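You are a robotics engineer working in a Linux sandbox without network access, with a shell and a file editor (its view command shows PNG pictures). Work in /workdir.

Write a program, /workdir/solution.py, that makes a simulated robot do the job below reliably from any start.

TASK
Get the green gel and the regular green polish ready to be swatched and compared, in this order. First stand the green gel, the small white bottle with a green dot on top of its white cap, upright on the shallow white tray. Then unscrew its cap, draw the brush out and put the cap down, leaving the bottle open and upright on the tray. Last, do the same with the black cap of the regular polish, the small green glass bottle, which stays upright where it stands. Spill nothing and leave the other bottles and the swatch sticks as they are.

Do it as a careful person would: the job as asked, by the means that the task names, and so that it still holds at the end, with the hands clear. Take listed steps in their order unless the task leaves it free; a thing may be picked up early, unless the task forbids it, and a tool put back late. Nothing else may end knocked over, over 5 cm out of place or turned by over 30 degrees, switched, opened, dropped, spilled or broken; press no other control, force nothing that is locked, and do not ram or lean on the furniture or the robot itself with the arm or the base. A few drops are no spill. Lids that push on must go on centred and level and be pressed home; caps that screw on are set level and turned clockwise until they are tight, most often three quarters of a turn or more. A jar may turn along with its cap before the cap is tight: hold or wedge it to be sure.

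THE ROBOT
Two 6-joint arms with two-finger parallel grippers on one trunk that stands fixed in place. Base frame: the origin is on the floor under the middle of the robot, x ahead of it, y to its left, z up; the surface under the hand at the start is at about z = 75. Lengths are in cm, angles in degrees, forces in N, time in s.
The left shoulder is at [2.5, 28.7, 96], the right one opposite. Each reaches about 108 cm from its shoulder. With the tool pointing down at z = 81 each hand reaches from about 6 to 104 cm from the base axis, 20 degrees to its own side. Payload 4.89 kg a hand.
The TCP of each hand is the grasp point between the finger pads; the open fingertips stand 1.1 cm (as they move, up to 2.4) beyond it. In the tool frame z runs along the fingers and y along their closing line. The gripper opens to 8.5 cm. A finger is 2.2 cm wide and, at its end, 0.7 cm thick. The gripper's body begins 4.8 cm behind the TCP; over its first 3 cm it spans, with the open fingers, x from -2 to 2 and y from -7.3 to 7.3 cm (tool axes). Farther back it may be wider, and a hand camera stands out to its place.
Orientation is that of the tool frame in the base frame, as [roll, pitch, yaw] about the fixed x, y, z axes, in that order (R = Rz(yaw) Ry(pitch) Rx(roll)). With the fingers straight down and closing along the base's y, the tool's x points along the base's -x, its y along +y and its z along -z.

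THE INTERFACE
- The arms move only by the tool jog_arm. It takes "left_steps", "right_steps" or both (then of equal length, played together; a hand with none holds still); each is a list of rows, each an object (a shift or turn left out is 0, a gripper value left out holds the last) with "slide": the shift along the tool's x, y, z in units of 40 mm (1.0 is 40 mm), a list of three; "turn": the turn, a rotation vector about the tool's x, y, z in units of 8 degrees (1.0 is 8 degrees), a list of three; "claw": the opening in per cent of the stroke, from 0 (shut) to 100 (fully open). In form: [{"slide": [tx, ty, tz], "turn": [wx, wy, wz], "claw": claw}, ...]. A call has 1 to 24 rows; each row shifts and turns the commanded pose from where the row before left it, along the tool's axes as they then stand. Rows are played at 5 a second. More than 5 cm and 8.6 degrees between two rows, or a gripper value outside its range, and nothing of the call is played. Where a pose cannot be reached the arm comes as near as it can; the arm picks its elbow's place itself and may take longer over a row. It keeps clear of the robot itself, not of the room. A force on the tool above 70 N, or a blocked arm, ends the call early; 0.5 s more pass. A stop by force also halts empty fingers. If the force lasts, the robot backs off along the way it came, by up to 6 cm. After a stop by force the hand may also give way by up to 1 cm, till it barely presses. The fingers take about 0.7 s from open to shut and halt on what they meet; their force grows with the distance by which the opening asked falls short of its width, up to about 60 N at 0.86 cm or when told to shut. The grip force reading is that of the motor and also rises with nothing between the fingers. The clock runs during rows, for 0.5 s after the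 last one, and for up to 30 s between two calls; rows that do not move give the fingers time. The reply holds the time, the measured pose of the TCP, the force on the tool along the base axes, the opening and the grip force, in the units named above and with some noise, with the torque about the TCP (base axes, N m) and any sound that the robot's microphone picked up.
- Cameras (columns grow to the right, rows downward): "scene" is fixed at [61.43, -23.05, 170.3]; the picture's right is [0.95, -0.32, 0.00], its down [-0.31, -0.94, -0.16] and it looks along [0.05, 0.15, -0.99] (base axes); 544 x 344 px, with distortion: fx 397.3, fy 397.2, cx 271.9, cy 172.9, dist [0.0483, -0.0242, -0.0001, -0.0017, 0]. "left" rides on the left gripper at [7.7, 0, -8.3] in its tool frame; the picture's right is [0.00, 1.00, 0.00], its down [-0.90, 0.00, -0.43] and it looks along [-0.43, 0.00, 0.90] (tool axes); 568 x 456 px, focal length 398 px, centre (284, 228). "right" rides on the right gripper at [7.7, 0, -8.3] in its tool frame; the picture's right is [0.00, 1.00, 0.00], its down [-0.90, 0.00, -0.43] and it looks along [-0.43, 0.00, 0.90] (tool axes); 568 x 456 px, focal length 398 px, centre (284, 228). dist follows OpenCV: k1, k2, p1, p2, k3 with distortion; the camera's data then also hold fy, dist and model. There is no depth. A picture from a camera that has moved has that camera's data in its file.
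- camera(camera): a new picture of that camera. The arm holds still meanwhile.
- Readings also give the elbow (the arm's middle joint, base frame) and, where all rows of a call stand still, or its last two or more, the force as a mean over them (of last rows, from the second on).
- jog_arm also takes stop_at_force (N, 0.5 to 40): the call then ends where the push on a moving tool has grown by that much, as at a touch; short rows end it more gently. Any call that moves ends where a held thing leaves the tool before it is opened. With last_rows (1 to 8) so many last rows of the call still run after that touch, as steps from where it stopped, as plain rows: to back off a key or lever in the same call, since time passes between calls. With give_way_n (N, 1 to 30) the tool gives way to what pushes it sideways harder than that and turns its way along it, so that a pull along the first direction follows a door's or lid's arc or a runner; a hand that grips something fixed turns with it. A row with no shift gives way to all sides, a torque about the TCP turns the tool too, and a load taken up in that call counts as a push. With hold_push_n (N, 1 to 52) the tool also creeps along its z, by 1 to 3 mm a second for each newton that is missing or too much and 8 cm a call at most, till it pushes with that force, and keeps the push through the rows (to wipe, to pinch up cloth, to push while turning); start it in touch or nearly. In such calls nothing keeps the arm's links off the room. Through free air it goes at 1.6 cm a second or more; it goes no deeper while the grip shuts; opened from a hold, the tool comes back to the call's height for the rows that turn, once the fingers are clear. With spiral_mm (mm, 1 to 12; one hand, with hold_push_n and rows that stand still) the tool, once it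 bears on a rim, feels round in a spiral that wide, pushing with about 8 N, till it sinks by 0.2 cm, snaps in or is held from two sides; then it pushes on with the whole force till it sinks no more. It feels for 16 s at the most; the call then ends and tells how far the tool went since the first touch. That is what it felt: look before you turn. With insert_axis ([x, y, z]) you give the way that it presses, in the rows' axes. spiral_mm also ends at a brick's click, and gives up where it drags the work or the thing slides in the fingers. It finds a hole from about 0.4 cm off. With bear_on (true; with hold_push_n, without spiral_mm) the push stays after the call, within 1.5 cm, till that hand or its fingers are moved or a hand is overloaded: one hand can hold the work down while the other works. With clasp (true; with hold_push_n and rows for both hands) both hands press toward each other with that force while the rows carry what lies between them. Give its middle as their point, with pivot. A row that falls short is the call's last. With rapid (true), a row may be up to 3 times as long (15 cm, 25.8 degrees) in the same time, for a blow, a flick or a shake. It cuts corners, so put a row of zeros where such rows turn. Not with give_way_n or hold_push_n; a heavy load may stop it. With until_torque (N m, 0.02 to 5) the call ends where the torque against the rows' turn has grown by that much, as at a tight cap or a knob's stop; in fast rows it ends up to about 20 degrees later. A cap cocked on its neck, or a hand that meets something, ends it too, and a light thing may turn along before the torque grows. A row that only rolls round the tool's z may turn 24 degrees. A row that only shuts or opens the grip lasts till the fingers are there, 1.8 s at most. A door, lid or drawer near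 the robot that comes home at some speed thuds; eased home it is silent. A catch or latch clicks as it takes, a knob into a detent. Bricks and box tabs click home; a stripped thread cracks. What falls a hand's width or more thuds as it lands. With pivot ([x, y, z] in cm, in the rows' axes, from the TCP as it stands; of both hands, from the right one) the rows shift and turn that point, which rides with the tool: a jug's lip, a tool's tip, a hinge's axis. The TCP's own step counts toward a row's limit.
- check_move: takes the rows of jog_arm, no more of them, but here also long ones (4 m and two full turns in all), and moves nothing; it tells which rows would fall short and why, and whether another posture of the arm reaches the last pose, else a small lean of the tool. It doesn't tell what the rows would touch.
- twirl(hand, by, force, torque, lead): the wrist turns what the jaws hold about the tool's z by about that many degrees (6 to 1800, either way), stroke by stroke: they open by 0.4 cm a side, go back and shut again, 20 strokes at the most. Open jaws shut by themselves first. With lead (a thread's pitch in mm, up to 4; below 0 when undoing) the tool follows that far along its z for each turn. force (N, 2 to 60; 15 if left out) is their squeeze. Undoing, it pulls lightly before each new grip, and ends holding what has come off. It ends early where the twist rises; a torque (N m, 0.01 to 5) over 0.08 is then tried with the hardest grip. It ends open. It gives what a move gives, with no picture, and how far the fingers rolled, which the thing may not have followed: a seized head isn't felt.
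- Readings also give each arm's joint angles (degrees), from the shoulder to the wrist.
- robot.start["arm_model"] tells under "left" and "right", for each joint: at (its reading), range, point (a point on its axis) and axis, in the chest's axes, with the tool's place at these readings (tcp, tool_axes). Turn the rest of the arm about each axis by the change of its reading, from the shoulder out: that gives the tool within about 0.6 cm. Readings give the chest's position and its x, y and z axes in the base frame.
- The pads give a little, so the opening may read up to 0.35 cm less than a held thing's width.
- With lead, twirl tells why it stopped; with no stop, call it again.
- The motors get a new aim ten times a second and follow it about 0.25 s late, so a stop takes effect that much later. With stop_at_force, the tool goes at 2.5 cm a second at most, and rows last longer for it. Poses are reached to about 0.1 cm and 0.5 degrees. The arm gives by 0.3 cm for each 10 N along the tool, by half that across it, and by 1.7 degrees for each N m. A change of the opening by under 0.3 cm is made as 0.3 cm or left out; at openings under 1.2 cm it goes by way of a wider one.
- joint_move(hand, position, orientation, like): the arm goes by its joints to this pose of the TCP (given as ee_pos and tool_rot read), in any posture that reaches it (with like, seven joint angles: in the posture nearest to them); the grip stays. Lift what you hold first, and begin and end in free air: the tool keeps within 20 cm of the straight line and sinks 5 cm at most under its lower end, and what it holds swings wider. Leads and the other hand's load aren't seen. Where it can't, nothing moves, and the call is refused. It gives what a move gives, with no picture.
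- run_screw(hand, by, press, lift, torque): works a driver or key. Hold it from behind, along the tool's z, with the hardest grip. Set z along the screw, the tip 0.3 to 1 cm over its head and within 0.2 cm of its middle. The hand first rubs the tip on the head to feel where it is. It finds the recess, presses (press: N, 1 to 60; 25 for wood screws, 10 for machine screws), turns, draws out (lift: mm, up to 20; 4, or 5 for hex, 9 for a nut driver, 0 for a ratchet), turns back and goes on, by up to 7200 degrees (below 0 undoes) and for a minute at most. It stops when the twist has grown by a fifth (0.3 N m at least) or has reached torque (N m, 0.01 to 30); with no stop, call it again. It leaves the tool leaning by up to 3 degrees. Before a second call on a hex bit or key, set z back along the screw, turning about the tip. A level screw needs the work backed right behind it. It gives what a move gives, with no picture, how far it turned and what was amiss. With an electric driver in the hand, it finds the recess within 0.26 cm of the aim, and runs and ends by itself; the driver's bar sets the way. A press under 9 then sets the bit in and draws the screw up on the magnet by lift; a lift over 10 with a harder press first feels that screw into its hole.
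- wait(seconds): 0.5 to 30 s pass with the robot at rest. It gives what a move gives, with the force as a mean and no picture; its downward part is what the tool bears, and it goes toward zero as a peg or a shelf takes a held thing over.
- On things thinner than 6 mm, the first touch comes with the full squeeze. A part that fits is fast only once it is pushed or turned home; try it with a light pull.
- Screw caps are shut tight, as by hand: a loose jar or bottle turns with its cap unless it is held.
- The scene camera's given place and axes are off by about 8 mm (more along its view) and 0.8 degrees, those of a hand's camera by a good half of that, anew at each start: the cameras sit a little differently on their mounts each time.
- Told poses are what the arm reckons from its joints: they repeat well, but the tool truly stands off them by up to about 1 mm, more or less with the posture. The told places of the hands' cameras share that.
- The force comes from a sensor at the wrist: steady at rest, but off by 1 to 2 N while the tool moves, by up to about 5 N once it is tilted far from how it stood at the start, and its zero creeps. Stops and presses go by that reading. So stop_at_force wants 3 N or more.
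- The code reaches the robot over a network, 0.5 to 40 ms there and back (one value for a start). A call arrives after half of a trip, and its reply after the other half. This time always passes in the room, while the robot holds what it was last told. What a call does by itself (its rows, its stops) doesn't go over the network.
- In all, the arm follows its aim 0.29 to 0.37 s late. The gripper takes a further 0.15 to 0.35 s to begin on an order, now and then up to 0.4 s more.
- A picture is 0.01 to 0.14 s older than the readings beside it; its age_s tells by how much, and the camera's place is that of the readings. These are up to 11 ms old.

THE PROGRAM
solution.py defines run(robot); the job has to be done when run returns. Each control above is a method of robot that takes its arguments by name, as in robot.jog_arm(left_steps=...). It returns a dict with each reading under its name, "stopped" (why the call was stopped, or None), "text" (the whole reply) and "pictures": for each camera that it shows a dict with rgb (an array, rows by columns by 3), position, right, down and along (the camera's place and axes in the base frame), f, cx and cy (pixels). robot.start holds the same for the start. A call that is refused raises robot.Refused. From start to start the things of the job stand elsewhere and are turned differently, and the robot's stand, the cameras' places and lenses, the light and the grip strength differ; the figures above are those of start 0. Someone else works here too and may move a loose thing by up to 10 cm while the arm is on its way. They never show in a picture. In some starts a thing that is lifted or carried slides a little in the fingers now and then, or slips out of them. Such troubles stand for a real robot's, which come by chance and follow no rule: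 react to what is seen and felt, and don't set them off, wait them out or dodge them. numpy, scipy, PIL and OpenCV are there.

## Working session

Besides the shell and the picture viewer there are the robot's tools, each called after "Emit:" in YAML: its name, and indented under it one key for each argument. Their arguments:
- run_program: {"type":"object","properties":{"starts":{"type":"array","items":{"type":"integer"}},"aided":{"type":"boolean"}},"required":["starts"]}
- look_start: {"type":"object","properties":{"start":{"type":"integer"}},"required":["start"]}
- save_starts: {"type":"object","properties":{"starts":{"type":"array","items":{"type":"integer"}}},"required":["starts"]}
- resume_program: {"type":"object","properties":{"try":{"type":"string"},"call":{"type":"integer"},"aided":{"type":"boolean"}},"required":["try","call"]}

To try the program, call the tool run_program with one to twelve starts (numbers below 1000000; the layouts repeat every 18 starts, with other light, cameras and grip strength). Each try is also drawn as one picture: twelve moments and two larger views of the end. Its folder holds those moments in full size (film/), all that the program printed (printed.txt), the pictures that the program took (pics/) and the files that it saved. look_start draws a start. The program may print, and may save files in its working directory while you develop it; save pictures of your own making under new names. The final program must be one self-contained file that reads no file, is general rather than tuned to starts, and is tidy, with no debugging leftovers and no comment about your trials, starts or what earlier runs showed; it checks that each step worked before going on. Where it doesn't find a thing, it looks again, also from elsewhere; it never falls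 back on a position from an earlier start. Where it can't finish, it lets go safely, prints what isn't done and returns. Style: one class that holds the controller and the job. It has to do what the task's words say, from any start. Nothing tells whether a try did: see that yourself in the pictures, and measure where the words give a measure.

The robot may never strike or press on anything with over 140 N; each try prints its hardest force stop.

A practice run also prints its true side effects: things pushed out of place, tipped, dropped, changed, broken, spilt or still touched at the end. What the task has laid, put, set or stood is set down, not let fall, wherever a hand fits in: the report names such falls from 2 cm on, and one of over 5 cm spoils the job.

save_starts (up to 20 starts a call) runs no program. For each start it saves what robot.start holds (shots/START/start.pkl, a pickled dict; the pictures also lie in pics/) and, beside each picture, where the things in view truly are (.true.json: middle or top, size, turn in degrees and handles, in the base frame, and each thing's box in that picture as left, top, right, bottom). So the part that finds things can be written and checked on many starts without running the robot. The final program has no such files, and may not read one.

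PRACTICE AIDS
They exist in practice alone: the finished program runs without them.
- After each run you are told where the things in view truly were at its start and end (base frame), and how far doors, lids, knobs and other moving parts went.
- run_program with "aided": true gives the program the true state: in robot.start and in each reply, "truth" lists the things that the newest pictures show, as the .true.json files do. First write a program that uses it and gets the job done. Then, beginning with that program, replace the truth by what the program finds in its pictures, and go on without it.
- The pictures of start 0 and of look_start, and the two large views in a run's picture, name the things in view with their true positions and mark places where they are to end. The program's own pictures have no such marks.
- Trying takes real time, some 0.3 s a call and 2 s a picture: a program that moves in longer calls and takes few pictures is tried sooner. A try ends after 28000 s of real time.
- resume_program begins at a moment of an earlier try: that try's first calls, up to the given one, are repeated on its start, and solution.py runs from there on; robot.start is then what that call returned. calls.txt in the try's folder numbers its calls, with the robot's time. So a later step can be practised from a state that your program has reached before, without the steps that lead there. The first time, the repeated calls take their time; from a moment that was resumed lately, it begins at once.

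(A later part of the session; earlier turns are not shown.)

View /workdir/dev/scenes0.png

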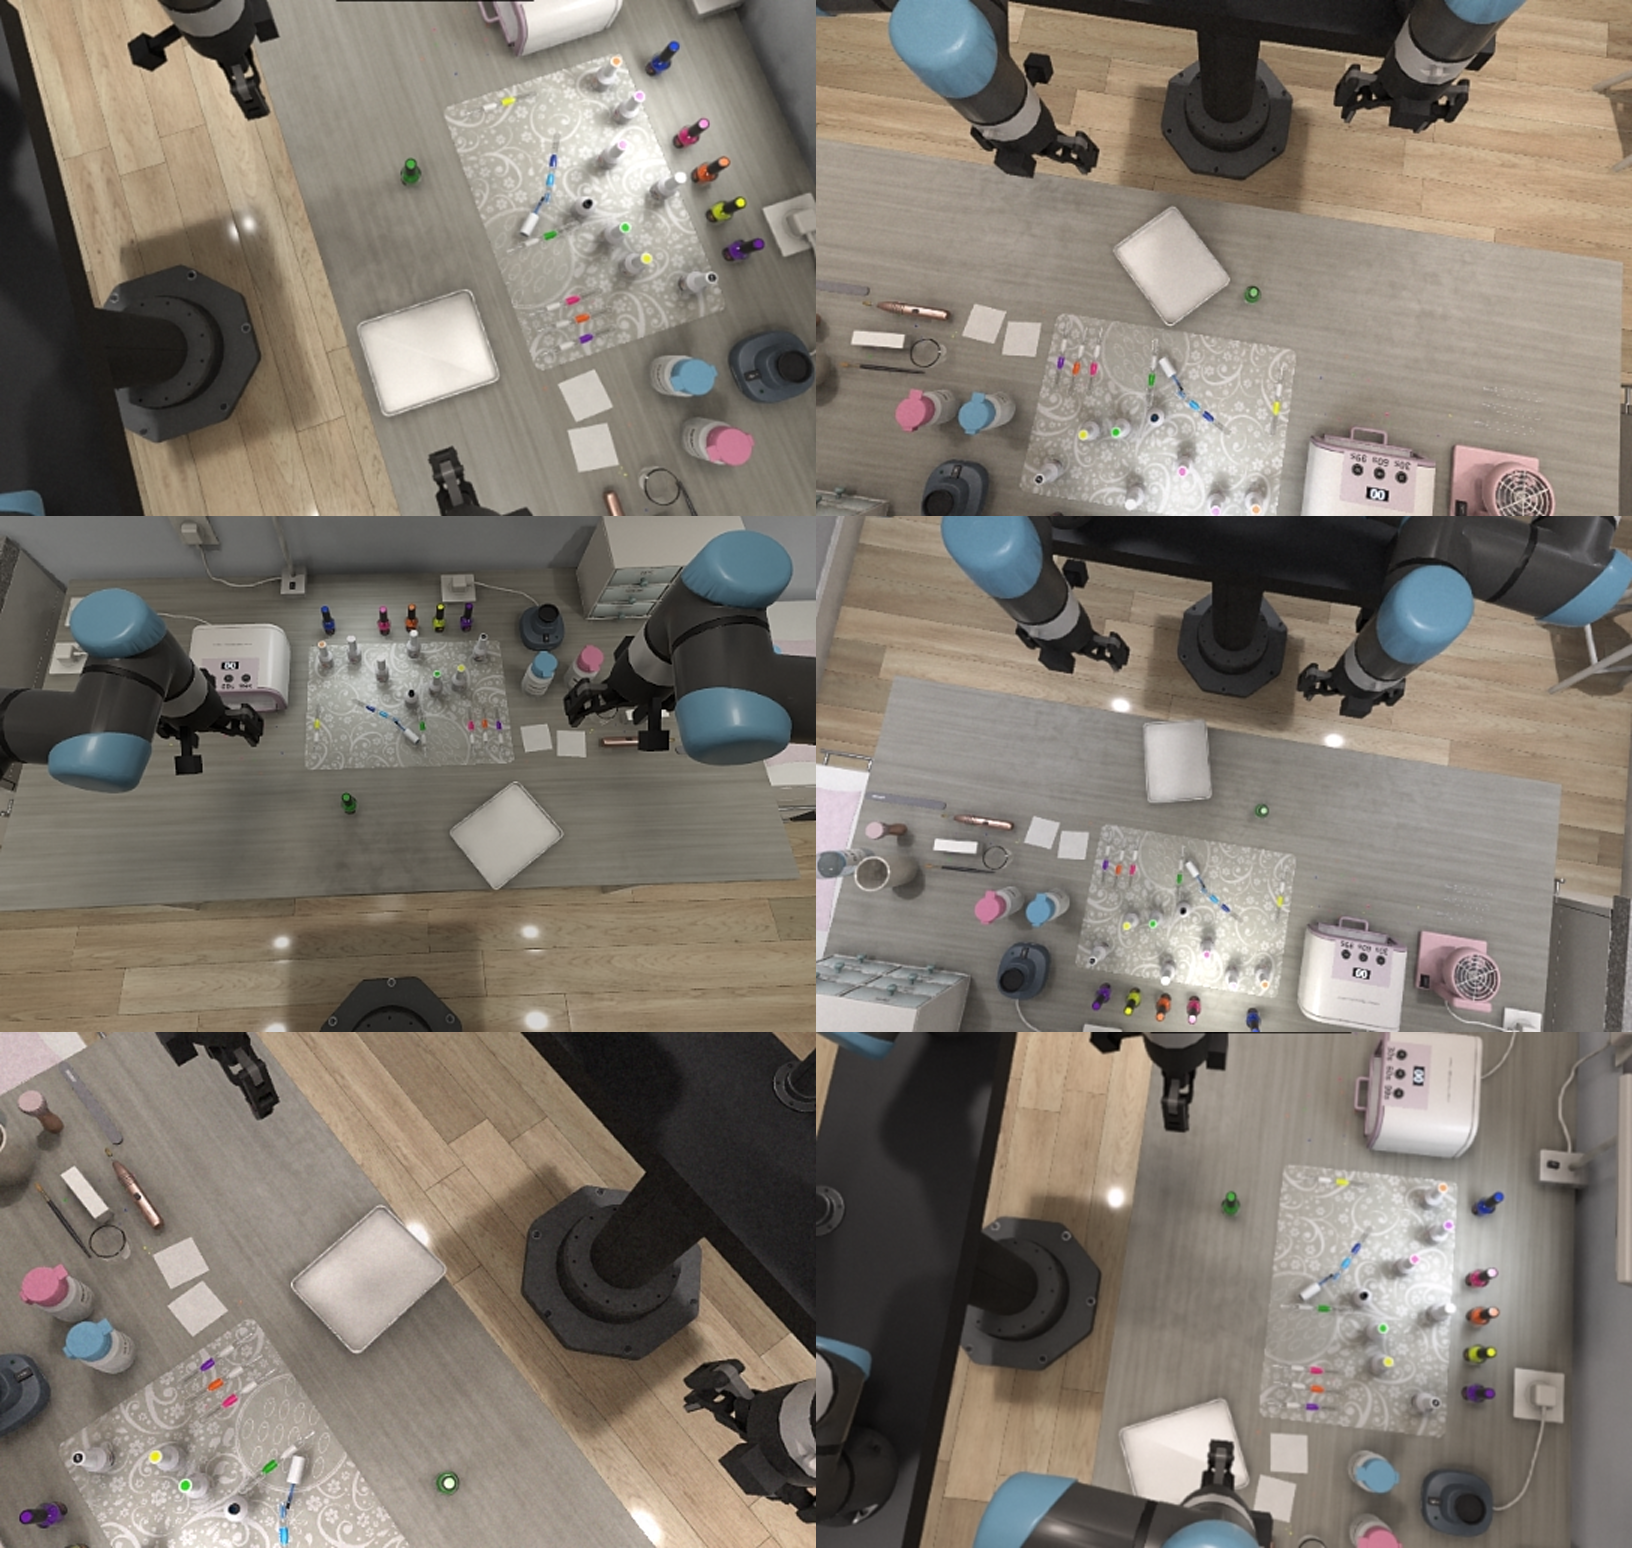

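View /workdir/dev/scenes1.png

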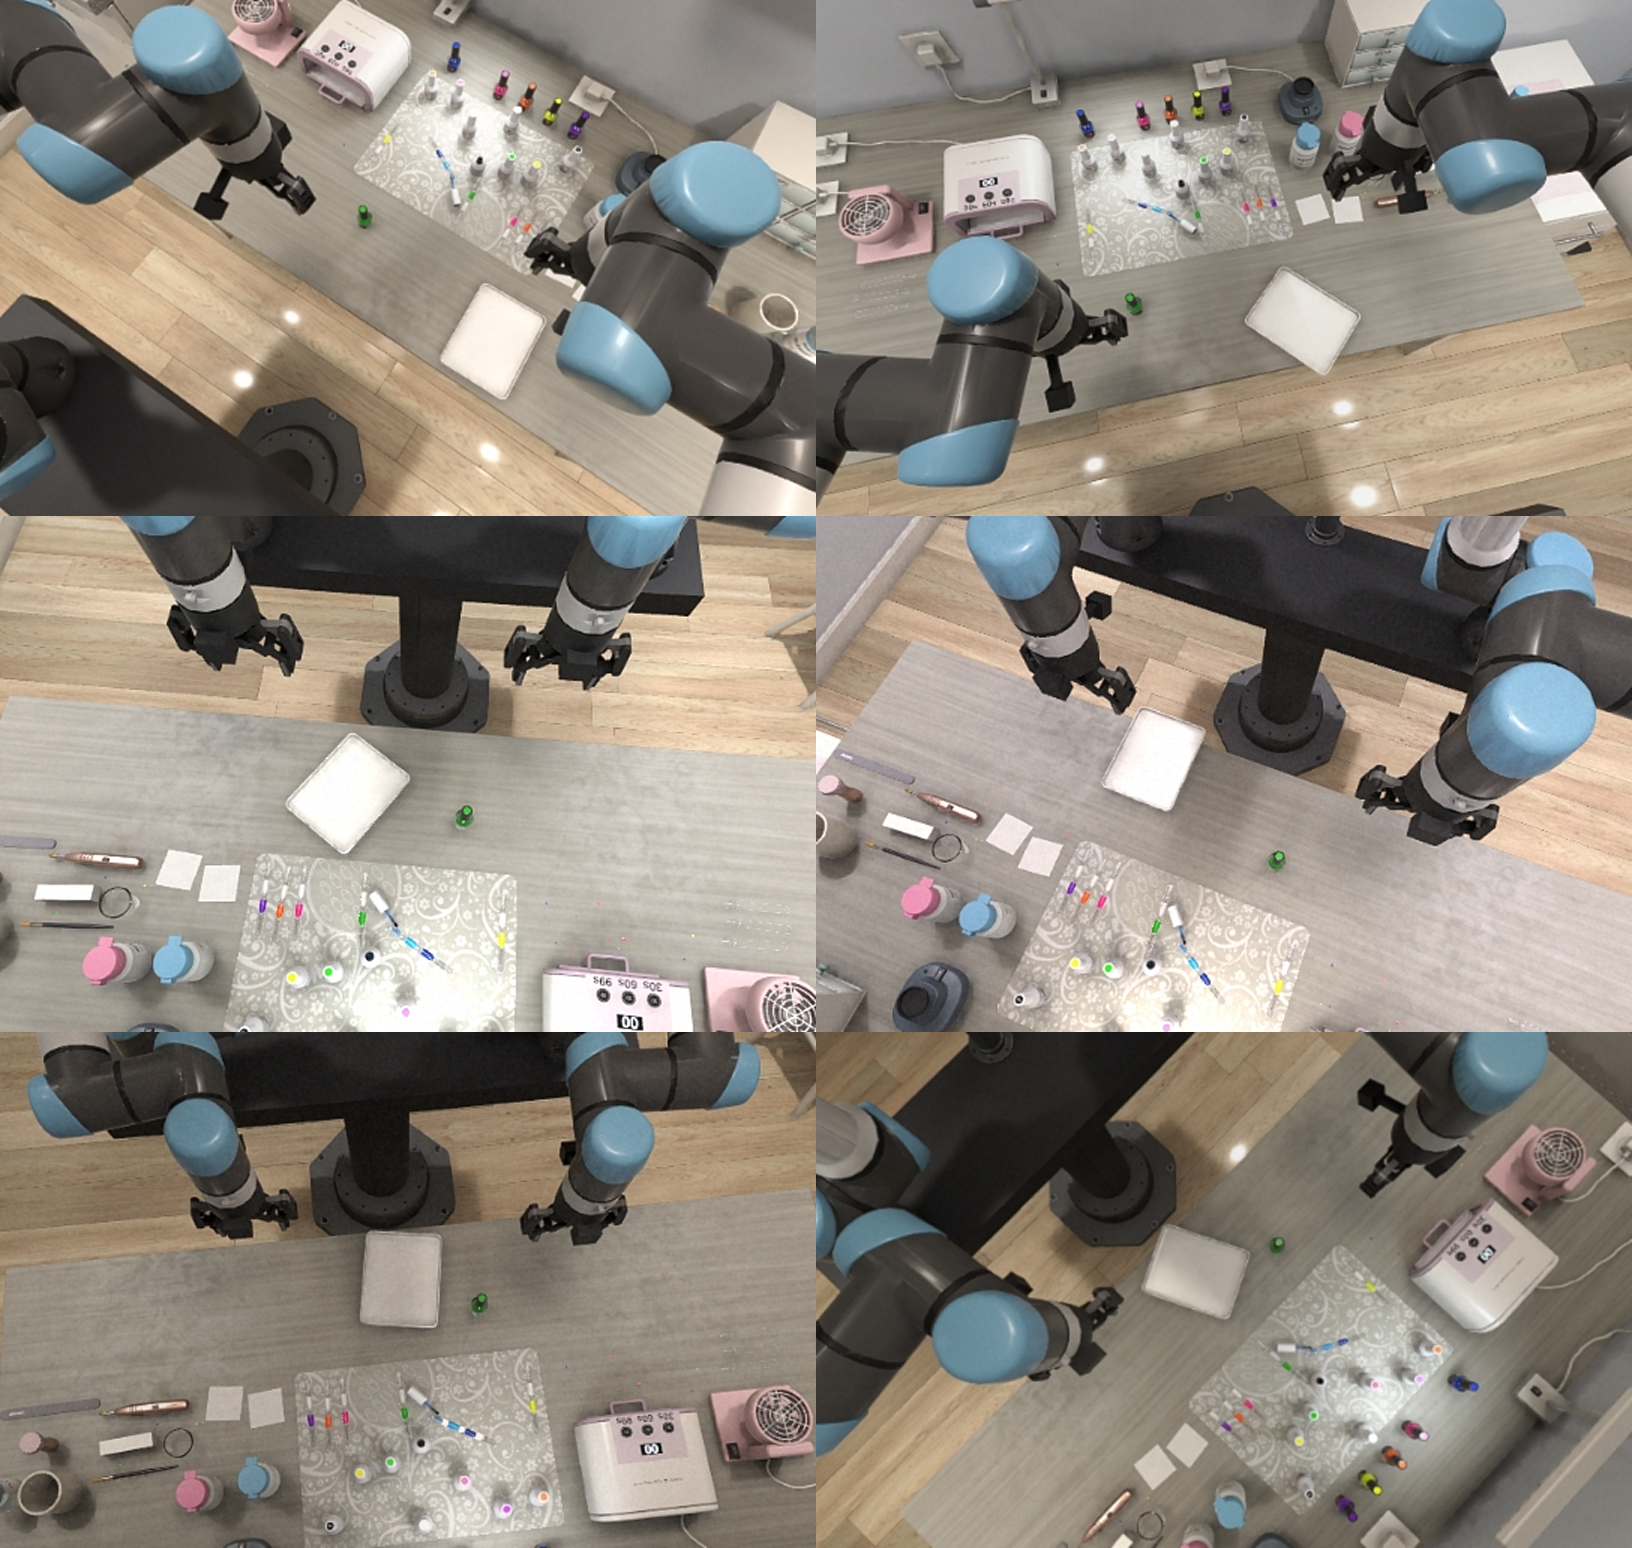

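View /workdir/dev/scenes2.png

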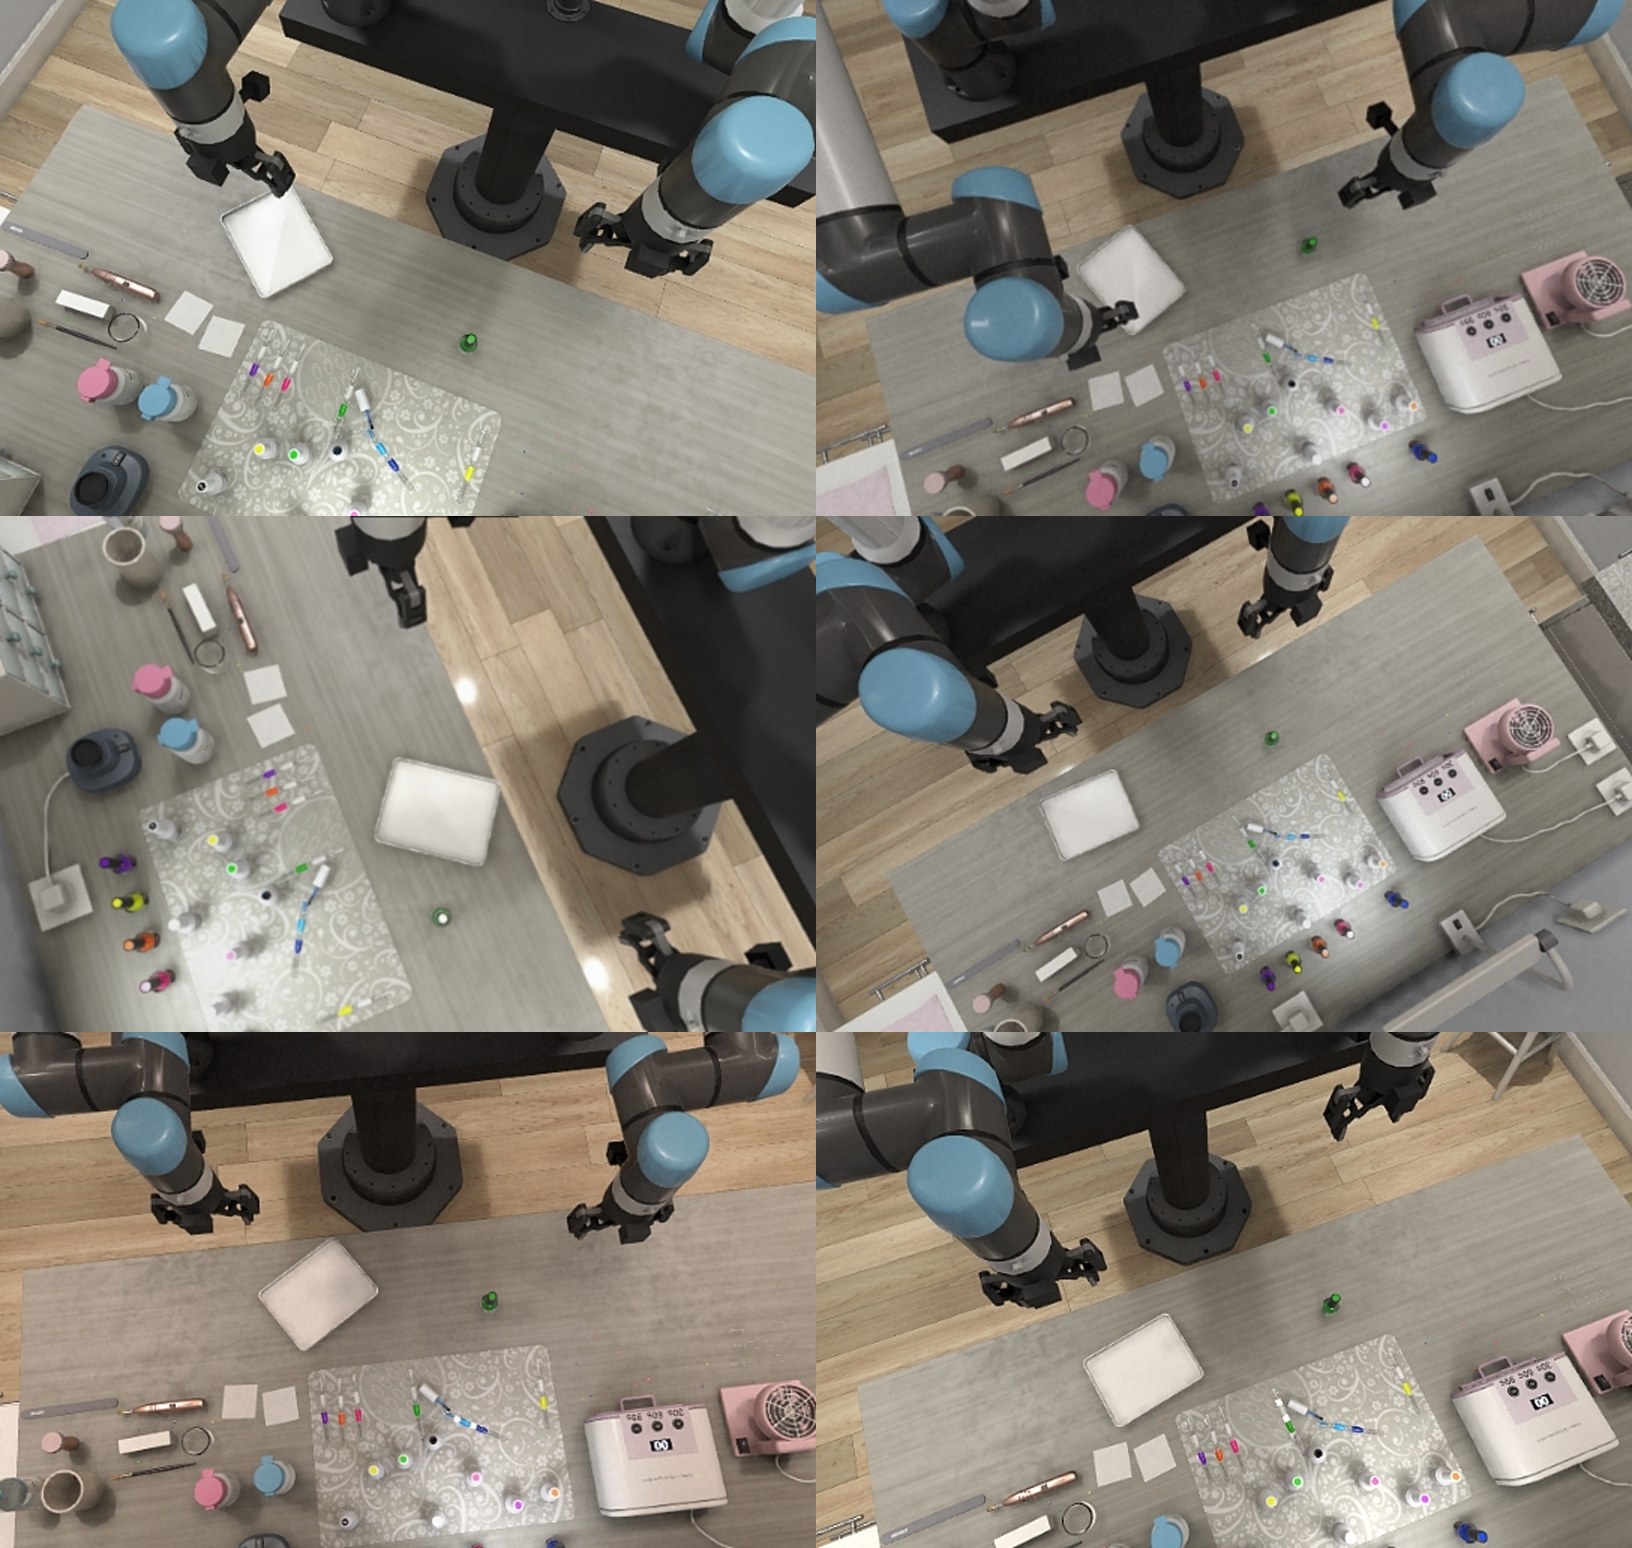

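```bash
cd /workdir; cat > dev/base.py <<'E'
import numpy as np, cv2, pickle
from scipy.spatial.transform import Rotation as Rot
def unit(v):
    v=np.asarray(v,float); return v/np.linalg.norm(v)
def frame(az, dip, cam_up=True):
    """tool z heads along azimuth az, dip below level; camera side up/back"""
    a,d=np.radians([az,dip])
    z=np.array([np.cos(a)*np.cos(d),np.sin(a)*np.cos(d),-np.sin(d)])
    y=np.array([-np.sin(a),np.cos(a),0.0])
    if cam_up: y=-y
    return np.column_stack([np.cross(y,z),y,z])
class B:
    def __init__(s,robot):
        s.r=robot; s.st=robot.start; s.n=0; s.shots=[]
    def pose(s,h):
        return np.array(s.st[h+'_ee_pos'],float), Rot.from_euler('xyz',s.st[h+'_tool_rot'],degrees=True).as_matrix()
    def rows(s,h,p,R,step=4.0,turn=8.0,claw=None):
        p0,R0=s.pose(h); p=np.asarray(p,float)
        if R is None: R=R0
        w=Rot.from_matrix(R0.T@R).as_rotvec()
        n=max(1,int(np.ceil(max(np.linalg.norm(p-p0)/step,np.degrees(np.linalg.norm(w))/turn))))
        out=[]
        for i in range(n):
            Ri=R0@Rot.from_rotvec(w*i/n).as_matrix()
            row={'slide':(Ri.T@(p-p0)/n/4).tolist(),'turn':(np.degrees(w)/n/8).tolist()}
            if claw is not None: row['claw']=claw
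            out.append(row)
        return out
    def jog(s,h,rows,**k):
        for i in range(0,len(rows),24):
            s.st=s.r.jog_arm(**{h+'_steps':rows[i:i+24]},**k)
            if s.st['stopped']: print('STOP',s.st['stopped']); break
        return s.st
    def move(s,h,p,R=None,step=4.0,turn=8.0,claw=None,**k):
        s.jog(h,s.rows(h,p,R,step,turn,claw),**k)
        q,Q=s.pose(h)
        print('move',h,np.round(p,2),'err',np.round(q-p,2),None if R is None else round(np.degrees(Rot.from_matrix(Q.T@R).magnitude()),1),s.st[h+'_joint angles'],s.st[h+'_force'],s.st[h+'_finger_gap'])
    def claw(s,h,c,**k):
        s.jog(h,[{'claw':c}],**k); print('claw',h,c,s.st[h+'_finger_gap'],s.st[h+'_grasp_force'],s.st[h+'_force'])
    def cam(s,c):
        s.st=s.r.camera(camera=c); s.shots.append(s.st); pickle.dump(s.shots,open('shots.pkl','wb')); return s.st['pictures'][c]
    def true(s,name,st=None):
        for t in (st or s.st).get('truth',[]):
            if t['name']==name: return t
E
cat dev/base.py > solution.py; cat >> solution.py <<'E'
def run(robot):
    b=B(robot)
    print([t['name'] for t in robot.start['truth']])
    gel=np.array(b.true('green gel bottle')['centre']); pol=np.array(b.true('green polish bottle')['centre'])
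    D=frame(0,90,False); print(D)
    b.move('right',[gel[0]-1,gel[1],97],D)
    print(b.st['text']); print(b.st.keys(), b.st['pictures'].keys())
    b.cam('right'); print(b.st['text'])
    b.move('right',[gel[0],gel[1],88],D)
    b.cam('right')
    print([ (t['name'],t['centre'],t.get('size'),t.get('foot_top_z')) for t in b.st['truth']])
    b.move('right',[gel[0],gel[1],97],D)
    b.move('right',[60,-20,97],D)
    b.move('left',[pol[0],pol[1],88],D)
    b.cam('left')
    b.move('left',[pol[0],pol[1]+20,100],D)
    for az in (-90,-60,-30,0):
        R=frame(az,20)
        r=robot.check_move(left_steps=b.rows('left',pol-10*R[:,2]+[0,0,5],R,40,40))
        print(az,r['text'])
    b.move('left',[pol[0],pol[1]+20,100],frame(-90,90,False))
    b.move('left',[pol[0],pol[1]+20,100],frame(90,90,False))
    b.cam('scene')
E
```

```text
(no output)
```

Emit:
run_program:
  starts: [0]
  aided: true

```text
start 0: the program crashed; ended at 3 s after 2 calls; force stops 0; side effects: none; picture: runs/002_start0/film.png
truly, at the start (base frame, cm): green gel bottle middle [98.1, -14.6, 77.7], turned -117.0 degrees; white swatch tray middle [64.6, -22.6, 75.6], turned 179.0 degrees; green polish bottle middle [71.0, 5.0, 77.6], turned -90.0 degrees; brush cap middle [71.0, 5.0, 79.2], turned -90.0 degrees; lint-free wipe middle [83.9, -44.1, 75.0], its own corners [[81.1, -40.6, 75.0], [80.5, -46.8, 75.1], [86.7, -47.6, 75.0], [87.3, -41.5, 75.1]], 100% lying open; lint-free wipe middle [85.6, -36.6, 75.0], its own corners [[82.2, -33.7, 75.0], [82.8, -39.9, 75.0], [89.0, -39.5, 75.0], [88.4, -33.3, 75.0]], 100% lying open; drill switch middle [83.5, -55.9, 77.3], slid to 0.0 (shut 0.0, open 0.7); nail drill middle [83.5, -57.0, 76.0], turned -90.0 degrees;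 purple swatch stick middle [87.6, -28.5, 75.3], turned -178.0 degrees; cleanser dispenser lid middle [98.2, -37.5, 85.0], turned to 0.0 degrees (shut 0.0, open 125.0); yellow swatch stick middle [89.5, 12.6, 75.3], turned 179.0 degrees; orange swatch stick middle [88.2, -25.3, 75.3], turned 178.0 degrees
truly, at the end (base frame, cm): green gel bottle middle [98.1, -14.6, 77.7], turned -117.0 degrees; white swatch tray middle [64.6, -22.6, 75.6], turned 179.0 degrees; green polish bottle middle [71.0, 5.0, 77.6], turned -90.0 degrees; brush cap middle [98.1, -14.6, 79.3], turned -117.0 degrees; brush cap middle [99.3, -19.9, 79.3], turned -50.0 degrees; yellow gel bottle middle [99.3, -19.9, 77.7], turned -50.0 degrees; pink swatch stick middle [87.8, -22.2, 75.3], turned -179.0 degrees; blue gel bottle middle [95.4, -8.9, 77.7], turned -4.0 degrees; cleanser dispenser lid middle [98.2, -37.5, 85.0], turned to 0.0 degrees (shut 0.0, open 125.0); orange swatch stick middle [88.2, -25.3, 75.3], turned 178.0 degrees; brush cap middle [107.2, -25.5, 79.3], turned -110.0 degrees; green swatch stick middle [88.1, -11.3, 75.3], turned -177.0 degrees; brush cap middle [87.8, -7.4, 76.0], turned -47.0 degrees; purple swatch stick middle [87.6, -28.5, 75.3], turned -178.0 degrees; brush cap middle [108.8, -10.0, 79.3], turned -74.0 degrees; flowered work mat middle [95.8, -8.0, 75.1], turned -90.0 degrees
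truly, parts that move: drill switch slides from 0 (shut) to 7 (open) mm: 0 at the start, 0 to 0 on the way, 0 at the end; cleanser dispenser lid turns from 0 (shut) to 125 (open) degrees: 0 at the start, 0 to 0 on the way, 0 at the end
atch stick', 'orange swatch stick']
[[-1.000000e+00 -0.000000e+00  6.123234e-17]
 [ 0.000000e+00  1.000000e+00  0.000000e+00]
 [-6.123234e-17  0.000000e+00 -1.000000e+00]]
move right [ 97.1 -14.6  97. ] err [-6.06 -4.02  1.95] 0.3 [6.6, 70.1, 0.0, 1.1, 71.4, 89.8, 6.6] [-0.4, 0.3, -0.3] 8.53
time: 3.0
left_ee_pos: [53.83, 15.47, 102.14]
left_tool_rot: [180.0, 0.0, 179.9]
left_force: [0.0, 0.2, 0.0]
left_moment: [-0.02, 0.02, 0.0]
left_finger_gap: 8.53
left_grasp_force: 0.1
left_joint angles: [14.8, 7.6, 0.0, 99.8, 107.4, 90.0, 14.7]
left_elbow: [11.29, 39.91, 138.11]
right_ee_pos: [91.04, -18.62, 98.95]
right_tool_rot: [179.8, 0.2, -180.0]
right_force: [-0.4, 0.3, -0.3]
right_moment: [-0.04, -0.08, 0.0]
right_finger_gap: 8.53
right_grasp_force: 0.1
right_joint angles: [6.6, 70.1, 0.0, 1.1, 71.4, 89.8, 6.6]
right_elbow: [45.6, -36.7, 110.51]
right hand out of reach, approached as far as the arm can: row 11 (row 11: joint 3 at its end (1 is at the shoulder); short by 3.9 cm and 0.0 degrees)
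right joints allow a turn about the tool's z of: [160.0, -180.0]
chest position: [-0.0, -0.0, 95.98]
chest axes: [[1.0, 0.0001, 0.0001], [-0.0001, 1.0, 0.0], [-0.0001, 0.0, 1.0]]
dict_keys(['stopped', 'text', 'time', 'left_ee_pos', 'left_tool_rot', 'left_force', 'left_moment', 'left_finger_gap', 'left_grasp_force', 'left_joint angles', 'left_elbow', 'right_ee_pos', 'right_tool_rot', 'right_force', 'right_moment', 'right_finger_gap', 'right_grasp_force', 'right_joint angles', 'right_elbow', 'right hand out of reach, approached as far as the arm can', "right joints allow a turn about the tool's z of", 'chest position', 'chest axes', 'truth', 'pictures']) dict_keys([])
taken
Traceback (most recent call last):
  File "solution.py", line 53, in run
    b.move('right',[gel[0],gel[1],88],D)
    ~~~~~~^^^^^^^^^^^^^^^^^^^^^^^^^^^^^^
  File "solution.py", line 35, in move
    s.jog(h,s.rows(h,p,R,step,turn,claw),**k)
            ~~~~~~^^^^^^^^^^^^^^^^^^^^^^
  File "solution.py", line 18, in rows
    p0,R0=s.pose(h); p=np.asarray(p,float)
          ~~~~~~^^^
  File "solution.py", line 16, in pose
    return np.array(s.st[h+'_ee_pos'],float), Rot.from_euler('xyz',s.st[h+'_tool_rot'],degrees=True).as_matrix()
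                    ~~~~^^^^^^^^^^^^^
KeyError: 'right_ee_pos'
```

```bash
cd /workdir; python3 - <<'E'
s=open('dev/base.py').read()
s=s.replace("s.st=s.r.camera(camera=c); s.shots.append(s.st); pickle.dump(s.shots,open('shots.pkl','wb')); return s.st['pictures'][c]","r=s.r.camera(camera=c); s.shot=r; s.shots.append((s.st,r)); pickle.dump(s.shots,open('shots.pkl','wb')); return r['pictures'][c]")
open('dev/base.py','w').write(s)
E
cat dev/base.py > solution.py; cat >> solution.py <<'E'
def run(robot):
    b=B(robot)
    gel=np.array(b.true('green gel bottle')['centre']); pol=np.array(b.true('green polish bottle')['centre'])
    D=frame(0,90,False)
    R=frame(10,55,False)
    b.move('right',gel+[0,0,3.5]-12*R[:,2],R)
    b.cam('right'); print(b.shot.keys())
    b.move('right',gel+[0,0,3.5]-6*R[:,2],R)
    b.cam('right')
    print([ (t['name'],t['centre'],t.get('size'),t.get('foot_top_z')) for t in b.shot['truth']])
    b.move('right',gel+[0,0,3.5]-12*R[:,2],R)
    b.move('right',[60,-25,100],D)
    b.move('left',[pol[0],pol[1],88],D)
    b.cam('left')
    b.move('left',[pol[0],pol[1]+20,100],D)
    for h,azs in (('left',(-120,-90,-60,-30,0,30)),('right',(120,90,60,30,0,-30))):
      for az in azs:
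        R=frame(az,20)
        r=robot.check_move(**{h+'_steps':b.rows(h,pol-10*R[:,2]+[0,0,5],R,40,40)})
        print(h,az,r['text'])
    b.move('left',[65,5,100],frame(0,90,False))
    b.move('right',[60,-25,100],frame(90,90,False))
    b.move('right',[65,-25,105],frame(90,30,False))
    b.cam('right')
    b.move('left',[65,5,100],frame(90,90,False))
    b.cam('right')
    b.claw('left',22)
    b.cam('right')
    b.move('left',[65,5,100],frame(0,90,False))
    b.cam('right')
    b.cam('scene')
E
```

```text
(no output)
```

Emit:
run_program:
  starts: [0]
  aided: true

```text
start 0: the program ran to its end; ended at 28 s after 32 calls; force stops 0; side effects: none; picture: runs/003_start0/film.png
truly, at the start (base frame, cm): green gel bottle middle [98.1, -14.6, 77.7], turned -117.0 degrees; white swatch tray middle [64.6, -22.6, 75.6], turned 179.0 degrees; green polish bottle middle [71.0, 5.0, 77.6], turned -90.0 degrees; brush cap middle [71.0, 5.0, 79.2], turned -90.0 degrees; lint-free wipe middle [83.9, -44.1, 75.0], its own corners [[81.1, -40.6, 75.0], [80.5, -46.8, 75.1], [86.7, -47.6, 75.0], [87.3, -41.5, 75.1]], 100% lying open; lint-free wipe middle [85.6, -36.6, 75.0], its own corners [[82.2, -33.7, 75.0], [82.8, -39.9, 75.0], [89.0, -39.5, 75.0], [88.4, -33.3, 75.0]], 100% lying open; drill switch middle [83.5, -55.9, 77.3], slid to 0.0 (shut 0.0, open 0.7); nail drill middle [83.5, -57.0, 76.0], turned -90.0 degrees; purple swatch stick middle [87.6, -28.5, 75.3], turned -178.0 degrees; cleanser dispenser lid middle [98.2, -37.5, 85.0], turned to 0.0 degrees (shut 0.0, open 125.0); yellow swatch stick middle [89.5, 12.6, 75.3], turned 179.0 degrees; orange swatch stick middle [88.2, -25.3, 75.3], turned 178.0 degrees
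truly, at the end (base frame, cm): green gel bottle middle [98.1, -14.6, 77.7], turned -117.0 degrees; white swatch tray middle [64.6, -22.6, 75.6], turned 179.0 degrees; green polish bottle middle [71.0, 5.0, 77.6], turned -90.0 degrees; brush cap middle [71.0, 5.0, 79.2], turned -90.0 degrees; brush cap middle [87.8, -7.4, 76.0], turned -47.0 degrees; yellow swatch stick middle [89.5, 12.6, 75.3], turned 179.0 degrees; purple swatch stick middle [87.6, -28.5, 75.3], turned -178.0 degrees; pink swatch stick middle [87.8, -22.2, 75.3], turned -179.0 degrees; green swatch stick middle [88.1, -11.3, 75.3], turned -177.0 degrees; orange swatch stick middle [88.2, -25.3, 75.3], turned 178.0 degrees; blue swatch stick middle [93.6, -0.8, 75.3], turned -119.0 degrees; lint-free wipe middle [85.6, -36.6, 75.0], its own corners [[82.2, -33.7, 75.0], [82.8, -39.9, 75.0], [89.0, -39.5, 75.0], [88.4, -33.3, 75.0]], 100% lying open; lint-free wipe middle [83.9, -44.1, 75.0], its own corners [[81.1, -40.6, 75.0], [80.5, -46.8, 75.1], [86.7, -47.6, 75.0], [87.3, -41.5, 75.1]], 100% lying open; blue gel bottle middle [95.4, -8.9, 77.7], turned -4.0 degrees; cleanser dispenser lid middle [98.2, -37.5, 85.0], turned to 0.0 degrees (shut 0.0, open 125.0); ninety-nine second button middle [97.5, 25.9, 84.3], slid to -0.0 (shut 0.0, open 0.2)
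truly, parts that move: drill switch slides from 0 (shut) to 7 (open) mm: 0 at the start, 0 to 0 on the way, 0 at the end; cleanser dispenser lid turns from 0 (shut) to 125 (open) degrees: 0 at the start, 0 to 0 on the way, 0 at the end; curing lamp tray slides from 0 (shut) to 125 (open) mm: 0 at the start, 0 to 0 on the way, 0 at the end; ninety-nine second button slides from 0 (shut) to 2 (open) mm: -0 at the start, -0 to -0 on the way, -0 at the end
cap', [107.2, -25.5, 79.3], [1.9, 1.9, 7.0], [75.8, 82.8]), ('white gel bottle', [108.8, -10.0, 77.7], [3.3, 3.3, 5.2], [75.1, 80.4])]
move right [ 91.32 -15.8   91.03] err [ 0.03  0.04 -0.11] 0.2 [8.2, 48.7, 0.0, 70.3, 153.9, 89.1, -1.6] [-0.3, 0.4, 0.6] 8.53
move right [ 60 -25 100] err [-0.04  0.03  0.05] 0.3 [3.8, 11.0, 0.0, 99.2, 110.4, 89.8, 3.7] [0.3, -0.3, -0.2] 8.53
move left [71.  5. 88.] err [ 0.05  0.01 -0.08] 0.2 [19.3, 41.0, 0.0, 73.0, 113.7, 90.0, 19.2] [-0.3, 0.5, -0.5] 8.53
move left [ 71.  25. 100.] err [-0.13  0.07  0.05] 0.2 [3.0, 24.9, 0.0, 80.4, 105.2, 89.8, 3.0] [-0.5, 0.3, -0.7] 8.53
left -120 every row is in reach
left -90 every row is in reach
left -60 every row is in reach
left -30 every row is in reach
left 0 left hand would fall short: row 5 (row 5: joint 6 at its end (1 is at the shoulder); short by 2.4 cm and 16.0 degrees; another posture of the arm reaches the last pose)
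left 30 left hand would fall short: row 4 (row 4: the arm would meet the robot's body; short by 5.4 cm and 28.0 degrees; no clear posture reaches the last pose from here; it does with the tool turned by [2.0, -11.0, -10.0] degrees about the base axes)
right 120 every row is in reach
right 90 every row is in reach
right 60 every row is in reach
right 30 right hand would fall short: row 4 (row 4: joint 6 at its end (1 is at the shoulder); short by 0.4 cm and 3.0 degrees; another posture of the arm reaches the last pose)
right 0 right hand would fall short: row 5 (row 5: joint 6 at its end (1 is at the shoulder); short by 3.8 cm and 20.0 degrees; another posture of the arm reaches the last pose)
right -30 right hand would fall short: row 4 (row 4: the arm would meet the robot's body; short by 5.3 cm and 22.0 degrees; no clear posture reaches the last pose from here; it does with the tool turned by [4.0, -3.0, 14.0] degrees about the base axes)
move left [ 65   5 100] err [ 0.05 -0.07 -0.07] 0.1 [21.1, 28.6, 0.0, 74.9, 103.4, 90.1, 21.0] [0.1, 0.4, 0.5] 8.53
move right [ 60 -25 100] err [-0.02  0.02  0.05] 0.3 [3.8, 11.2, 0.0, 98.8, 109.7, 89.9, -86.2] [-0.3, 0.0, -0.6] 8.53
move right [ 65 -25 105] err [0.06 0.05 0.01] 0.3 [-16.9, 17.0, 0.0, 95.4, 86.0, 34.2, -121.3] [-0.8, 1.0, -1.2] 8.53
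move left [ 65   5 100] err [ 0.04 -0.02 -0.05] 0.5 [21.1, 28.5, 0.0, 75.1, 103.7, 90.2, 111.4] [-0.8, -0.1, -0.5] 8.53
claw left 22 1.9 0.1 [-0.4, -0.1, 0.1]
move left [ 65   5 100] err [-0.02  0.01 -0.01] 0.3 [20.9, 28.2, 0.0, 75.5, 103.9, 89.7, 20.9] [-0.3, 0.2, -0.4] 1.9
```

```bash
cd /workdir; ls runs/003_start0 runs/003_start0/*/; cat runs/003_start0/calls.txt | head -8 | cut -c1-200; head -c 2500 runs/003_start0/printed.txt; cat > dev/sheet.py <<'E'
import sys,cv2,numpy as np
def sheet(files,out,cols=3,w=568,h=456):
    ims=[]
    for f in files:
        im=cv2.imread(f) if isinstance(f,str) else f
        k=min(w/im.shape[1],h/im.shape[0]); im=cv2.resize(im,None,fx=k,fy=k,interpolation=cv2.INTER_AREA if k<1 else cv2.INTER_CUBIC)
        c=np.zeros((h,w,3),np.uint8); c[:im.shape[0],:im.shape[1]]=im[:h,:w]
        if isinstance(f,str): cv2.putText(c,'/'.join(f.split('/')[-3::2]),(4,14),0,0.45,(0,0,255),1)
        ims.append(c)
    while len(ims)%cols: ims.append(np.zeros((h,w,3),np.uint8))
    cv2.imwrite(out,np.vstack([np.hstack(ims[i:i+cols]) for i in range(0,len(ims),cols)]))
if __name__=='__main__':
    cols=int(sys.argv[1]); w=int(sys.argv[2]); sheet(sys.argv[3:],'dev/s.png',cols,w,int(w*456/568))
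E
python3 dev/sheet.py 3 568 $(ls runs/003_start0/pics/*.png | grep -v 000_)
```

```text
runs/003_start0:
calls.txt
film
film.png
pics
printed.txt
shots.pkl
solution.py

runs/003_start0/film/:
00_0s.png
01_5s.png
02_5s.png
03_12s.png
04_12s.png
05_17s.png
06_17s.png
07_23s.png
08_23s.png
09_28s.png
10_28s.png
11_28s.png

runs/003_start0/pics/:
000_left.json
000_left.png
000_right.json
000_right.png
000_scene.json
000_scene.png
002_right.json
002_right.png
004_right.json
004_right.png
009_left.json
009_left.png
028_right.json
028_right.png
031_right.json
031_right.png
033_right.json
033_right.png
035_right.json
035_right.png
036_scene.json
036_scene.png
1 3.0 s jog_arm
2 3.1 s camera
3 4.2 s jog_arm
4 4.2 s camera
5 5.3 s jog_arm
6 7.9 s jog_arm
7 10.0 s jog_arm
8 10.0 s camera
move right [ 91.32 -15.8   91.03] err [-0.05  0.09  0.  ] 0.4 [8.2, 48.5, 0.0, 70.4, 153.4, 89.0, -1.5] [-0.5, -0.2, 0.8] 8.53
dict_keys(['stopped', 'text', 'taken', 'truth', 'pictures'])
move right [ 94.71 -15.2   86.11] err [ 0.06 -0.05  0.1 ] 0.5 [8.1, 56.5, 0.0, 63.2, 155.1, 88.8, -1.5] [-0.7, -0.4, 1.6] 8.53
[('green gel bottle', [98.1, -14.6, 77.7], [3.3, 3.3, 5.2], [75.1, 80.4]), ('white swatch tray', [64.6, -22.6, 75.6], [19.0, 15.0, 1.2], [75.0, 76.2]), ('green polish bottle', [71.0, 5.0, 77.6], [3.3, 3.3, 5.2], [75.0, 80.2]), ('brush cap', [98.1, -14.6, 79.3], [1.9, 1.9, 7.0], [75.8, 82.8]), ('brush cap', [99.3, -19.9, 79.3], [1.9, 1.9, 7.0], [75.8, 82.8]), ('blue gel bottle', [95.4, -8.9, 77.7], [3.3, 3.3, 5.2], [75.1, 80.4]), ('yellow gel bottle', [99.3, -19.9, 77.7], [3.3, 3.3, 5.2], [75.1, 80.4]), ('flowered work mat', [95.8, -8.0, 75.1], [45.6, 31.6, 0.1], [75.0, 75.1]), ('green swatch stick', [88.1, -11.3, 75.3], [12.6, 1.2, 0.4], [75.1, 75.5]), ('brush cap', [87.8, -7.4, 76.0], [1.9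, 1.9, 7.0], [74.8, 77.3]), ('pink swatch stick', [87.8, -22.2, 75.3], [12.6, 1.2, 0.4], [75.1, 75.5]), ('brush cap', [108.8, -10.0, 79.3], [1.9, 1.9, 7.0], [75.8, 82.8]), ('brush cap', [102.5, -2.5, 79.3], [1.9, 1.9, 7.0], [75.8, 82.8]), ('orange swatch stick', [88.2, -25.3, 75.3], [12.6, 1.2, 0.4], [75.1, 75.5]), ('brush cap', [107.2, -25.5, 79.3], [1.9, 1.9, 7.0], [75.8, 82.8]), ('white gel bottle', [108.8, -10.0, 77.7], [3.3, 3.3, 5.2], [75.1, 80.4])]
move right [ 91.32 -15.8   91.03] err [ 0.03  0.04 -0.11] 0.2 [8.2, 48.7, 0.0, 70.3, 153.9, 89.1, -1.6] [-0.3, 0.4, 0.6] 8.53
move right [ 60 -25 100] err [-0.04  0.03  0.05] 0.3 [3.8, 11.0, 0.0, 99.2, 110.4, 89.8, 3.7] [0.3, -0.3, -0.2] 8.53
move left [71.  5. 88.] err [ 0.05  0.01 -0.08] 0.2 [19.3, 41.0, 0.0, 73.0, 113.7, 90.0, 19.2] [-0.3, 0.5, -0.5] 8.53
move left [ 71.  25. 100.] err [-0.13  0.07  0.05] 0.2 [3.0, 24.9, 0.0, 80.4, 105.2, 89.8, 3.0] [-0.5, 0.3, -0.7] 8.53
left -120 every row is in reach
left -90 every row is in reach
left -60 every row is in reach
left -30 every row is in reach
left 0 left hand would fall short: row 5 (row 5: joint 6 at its end (1 is at the shoulder); short by 2.4 cm and 16.0 degrees; another posture of the arm reaches the last pose)
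left 30 left hand would fall short: row 4 (row 4: the arm would meet the robot's body; short by 5.4 cm and 28.0 degrees; no clear posture reaches the last pose from here; it does with the tool turned by [2.0, -11.0, -10.0] degrees about the base
```

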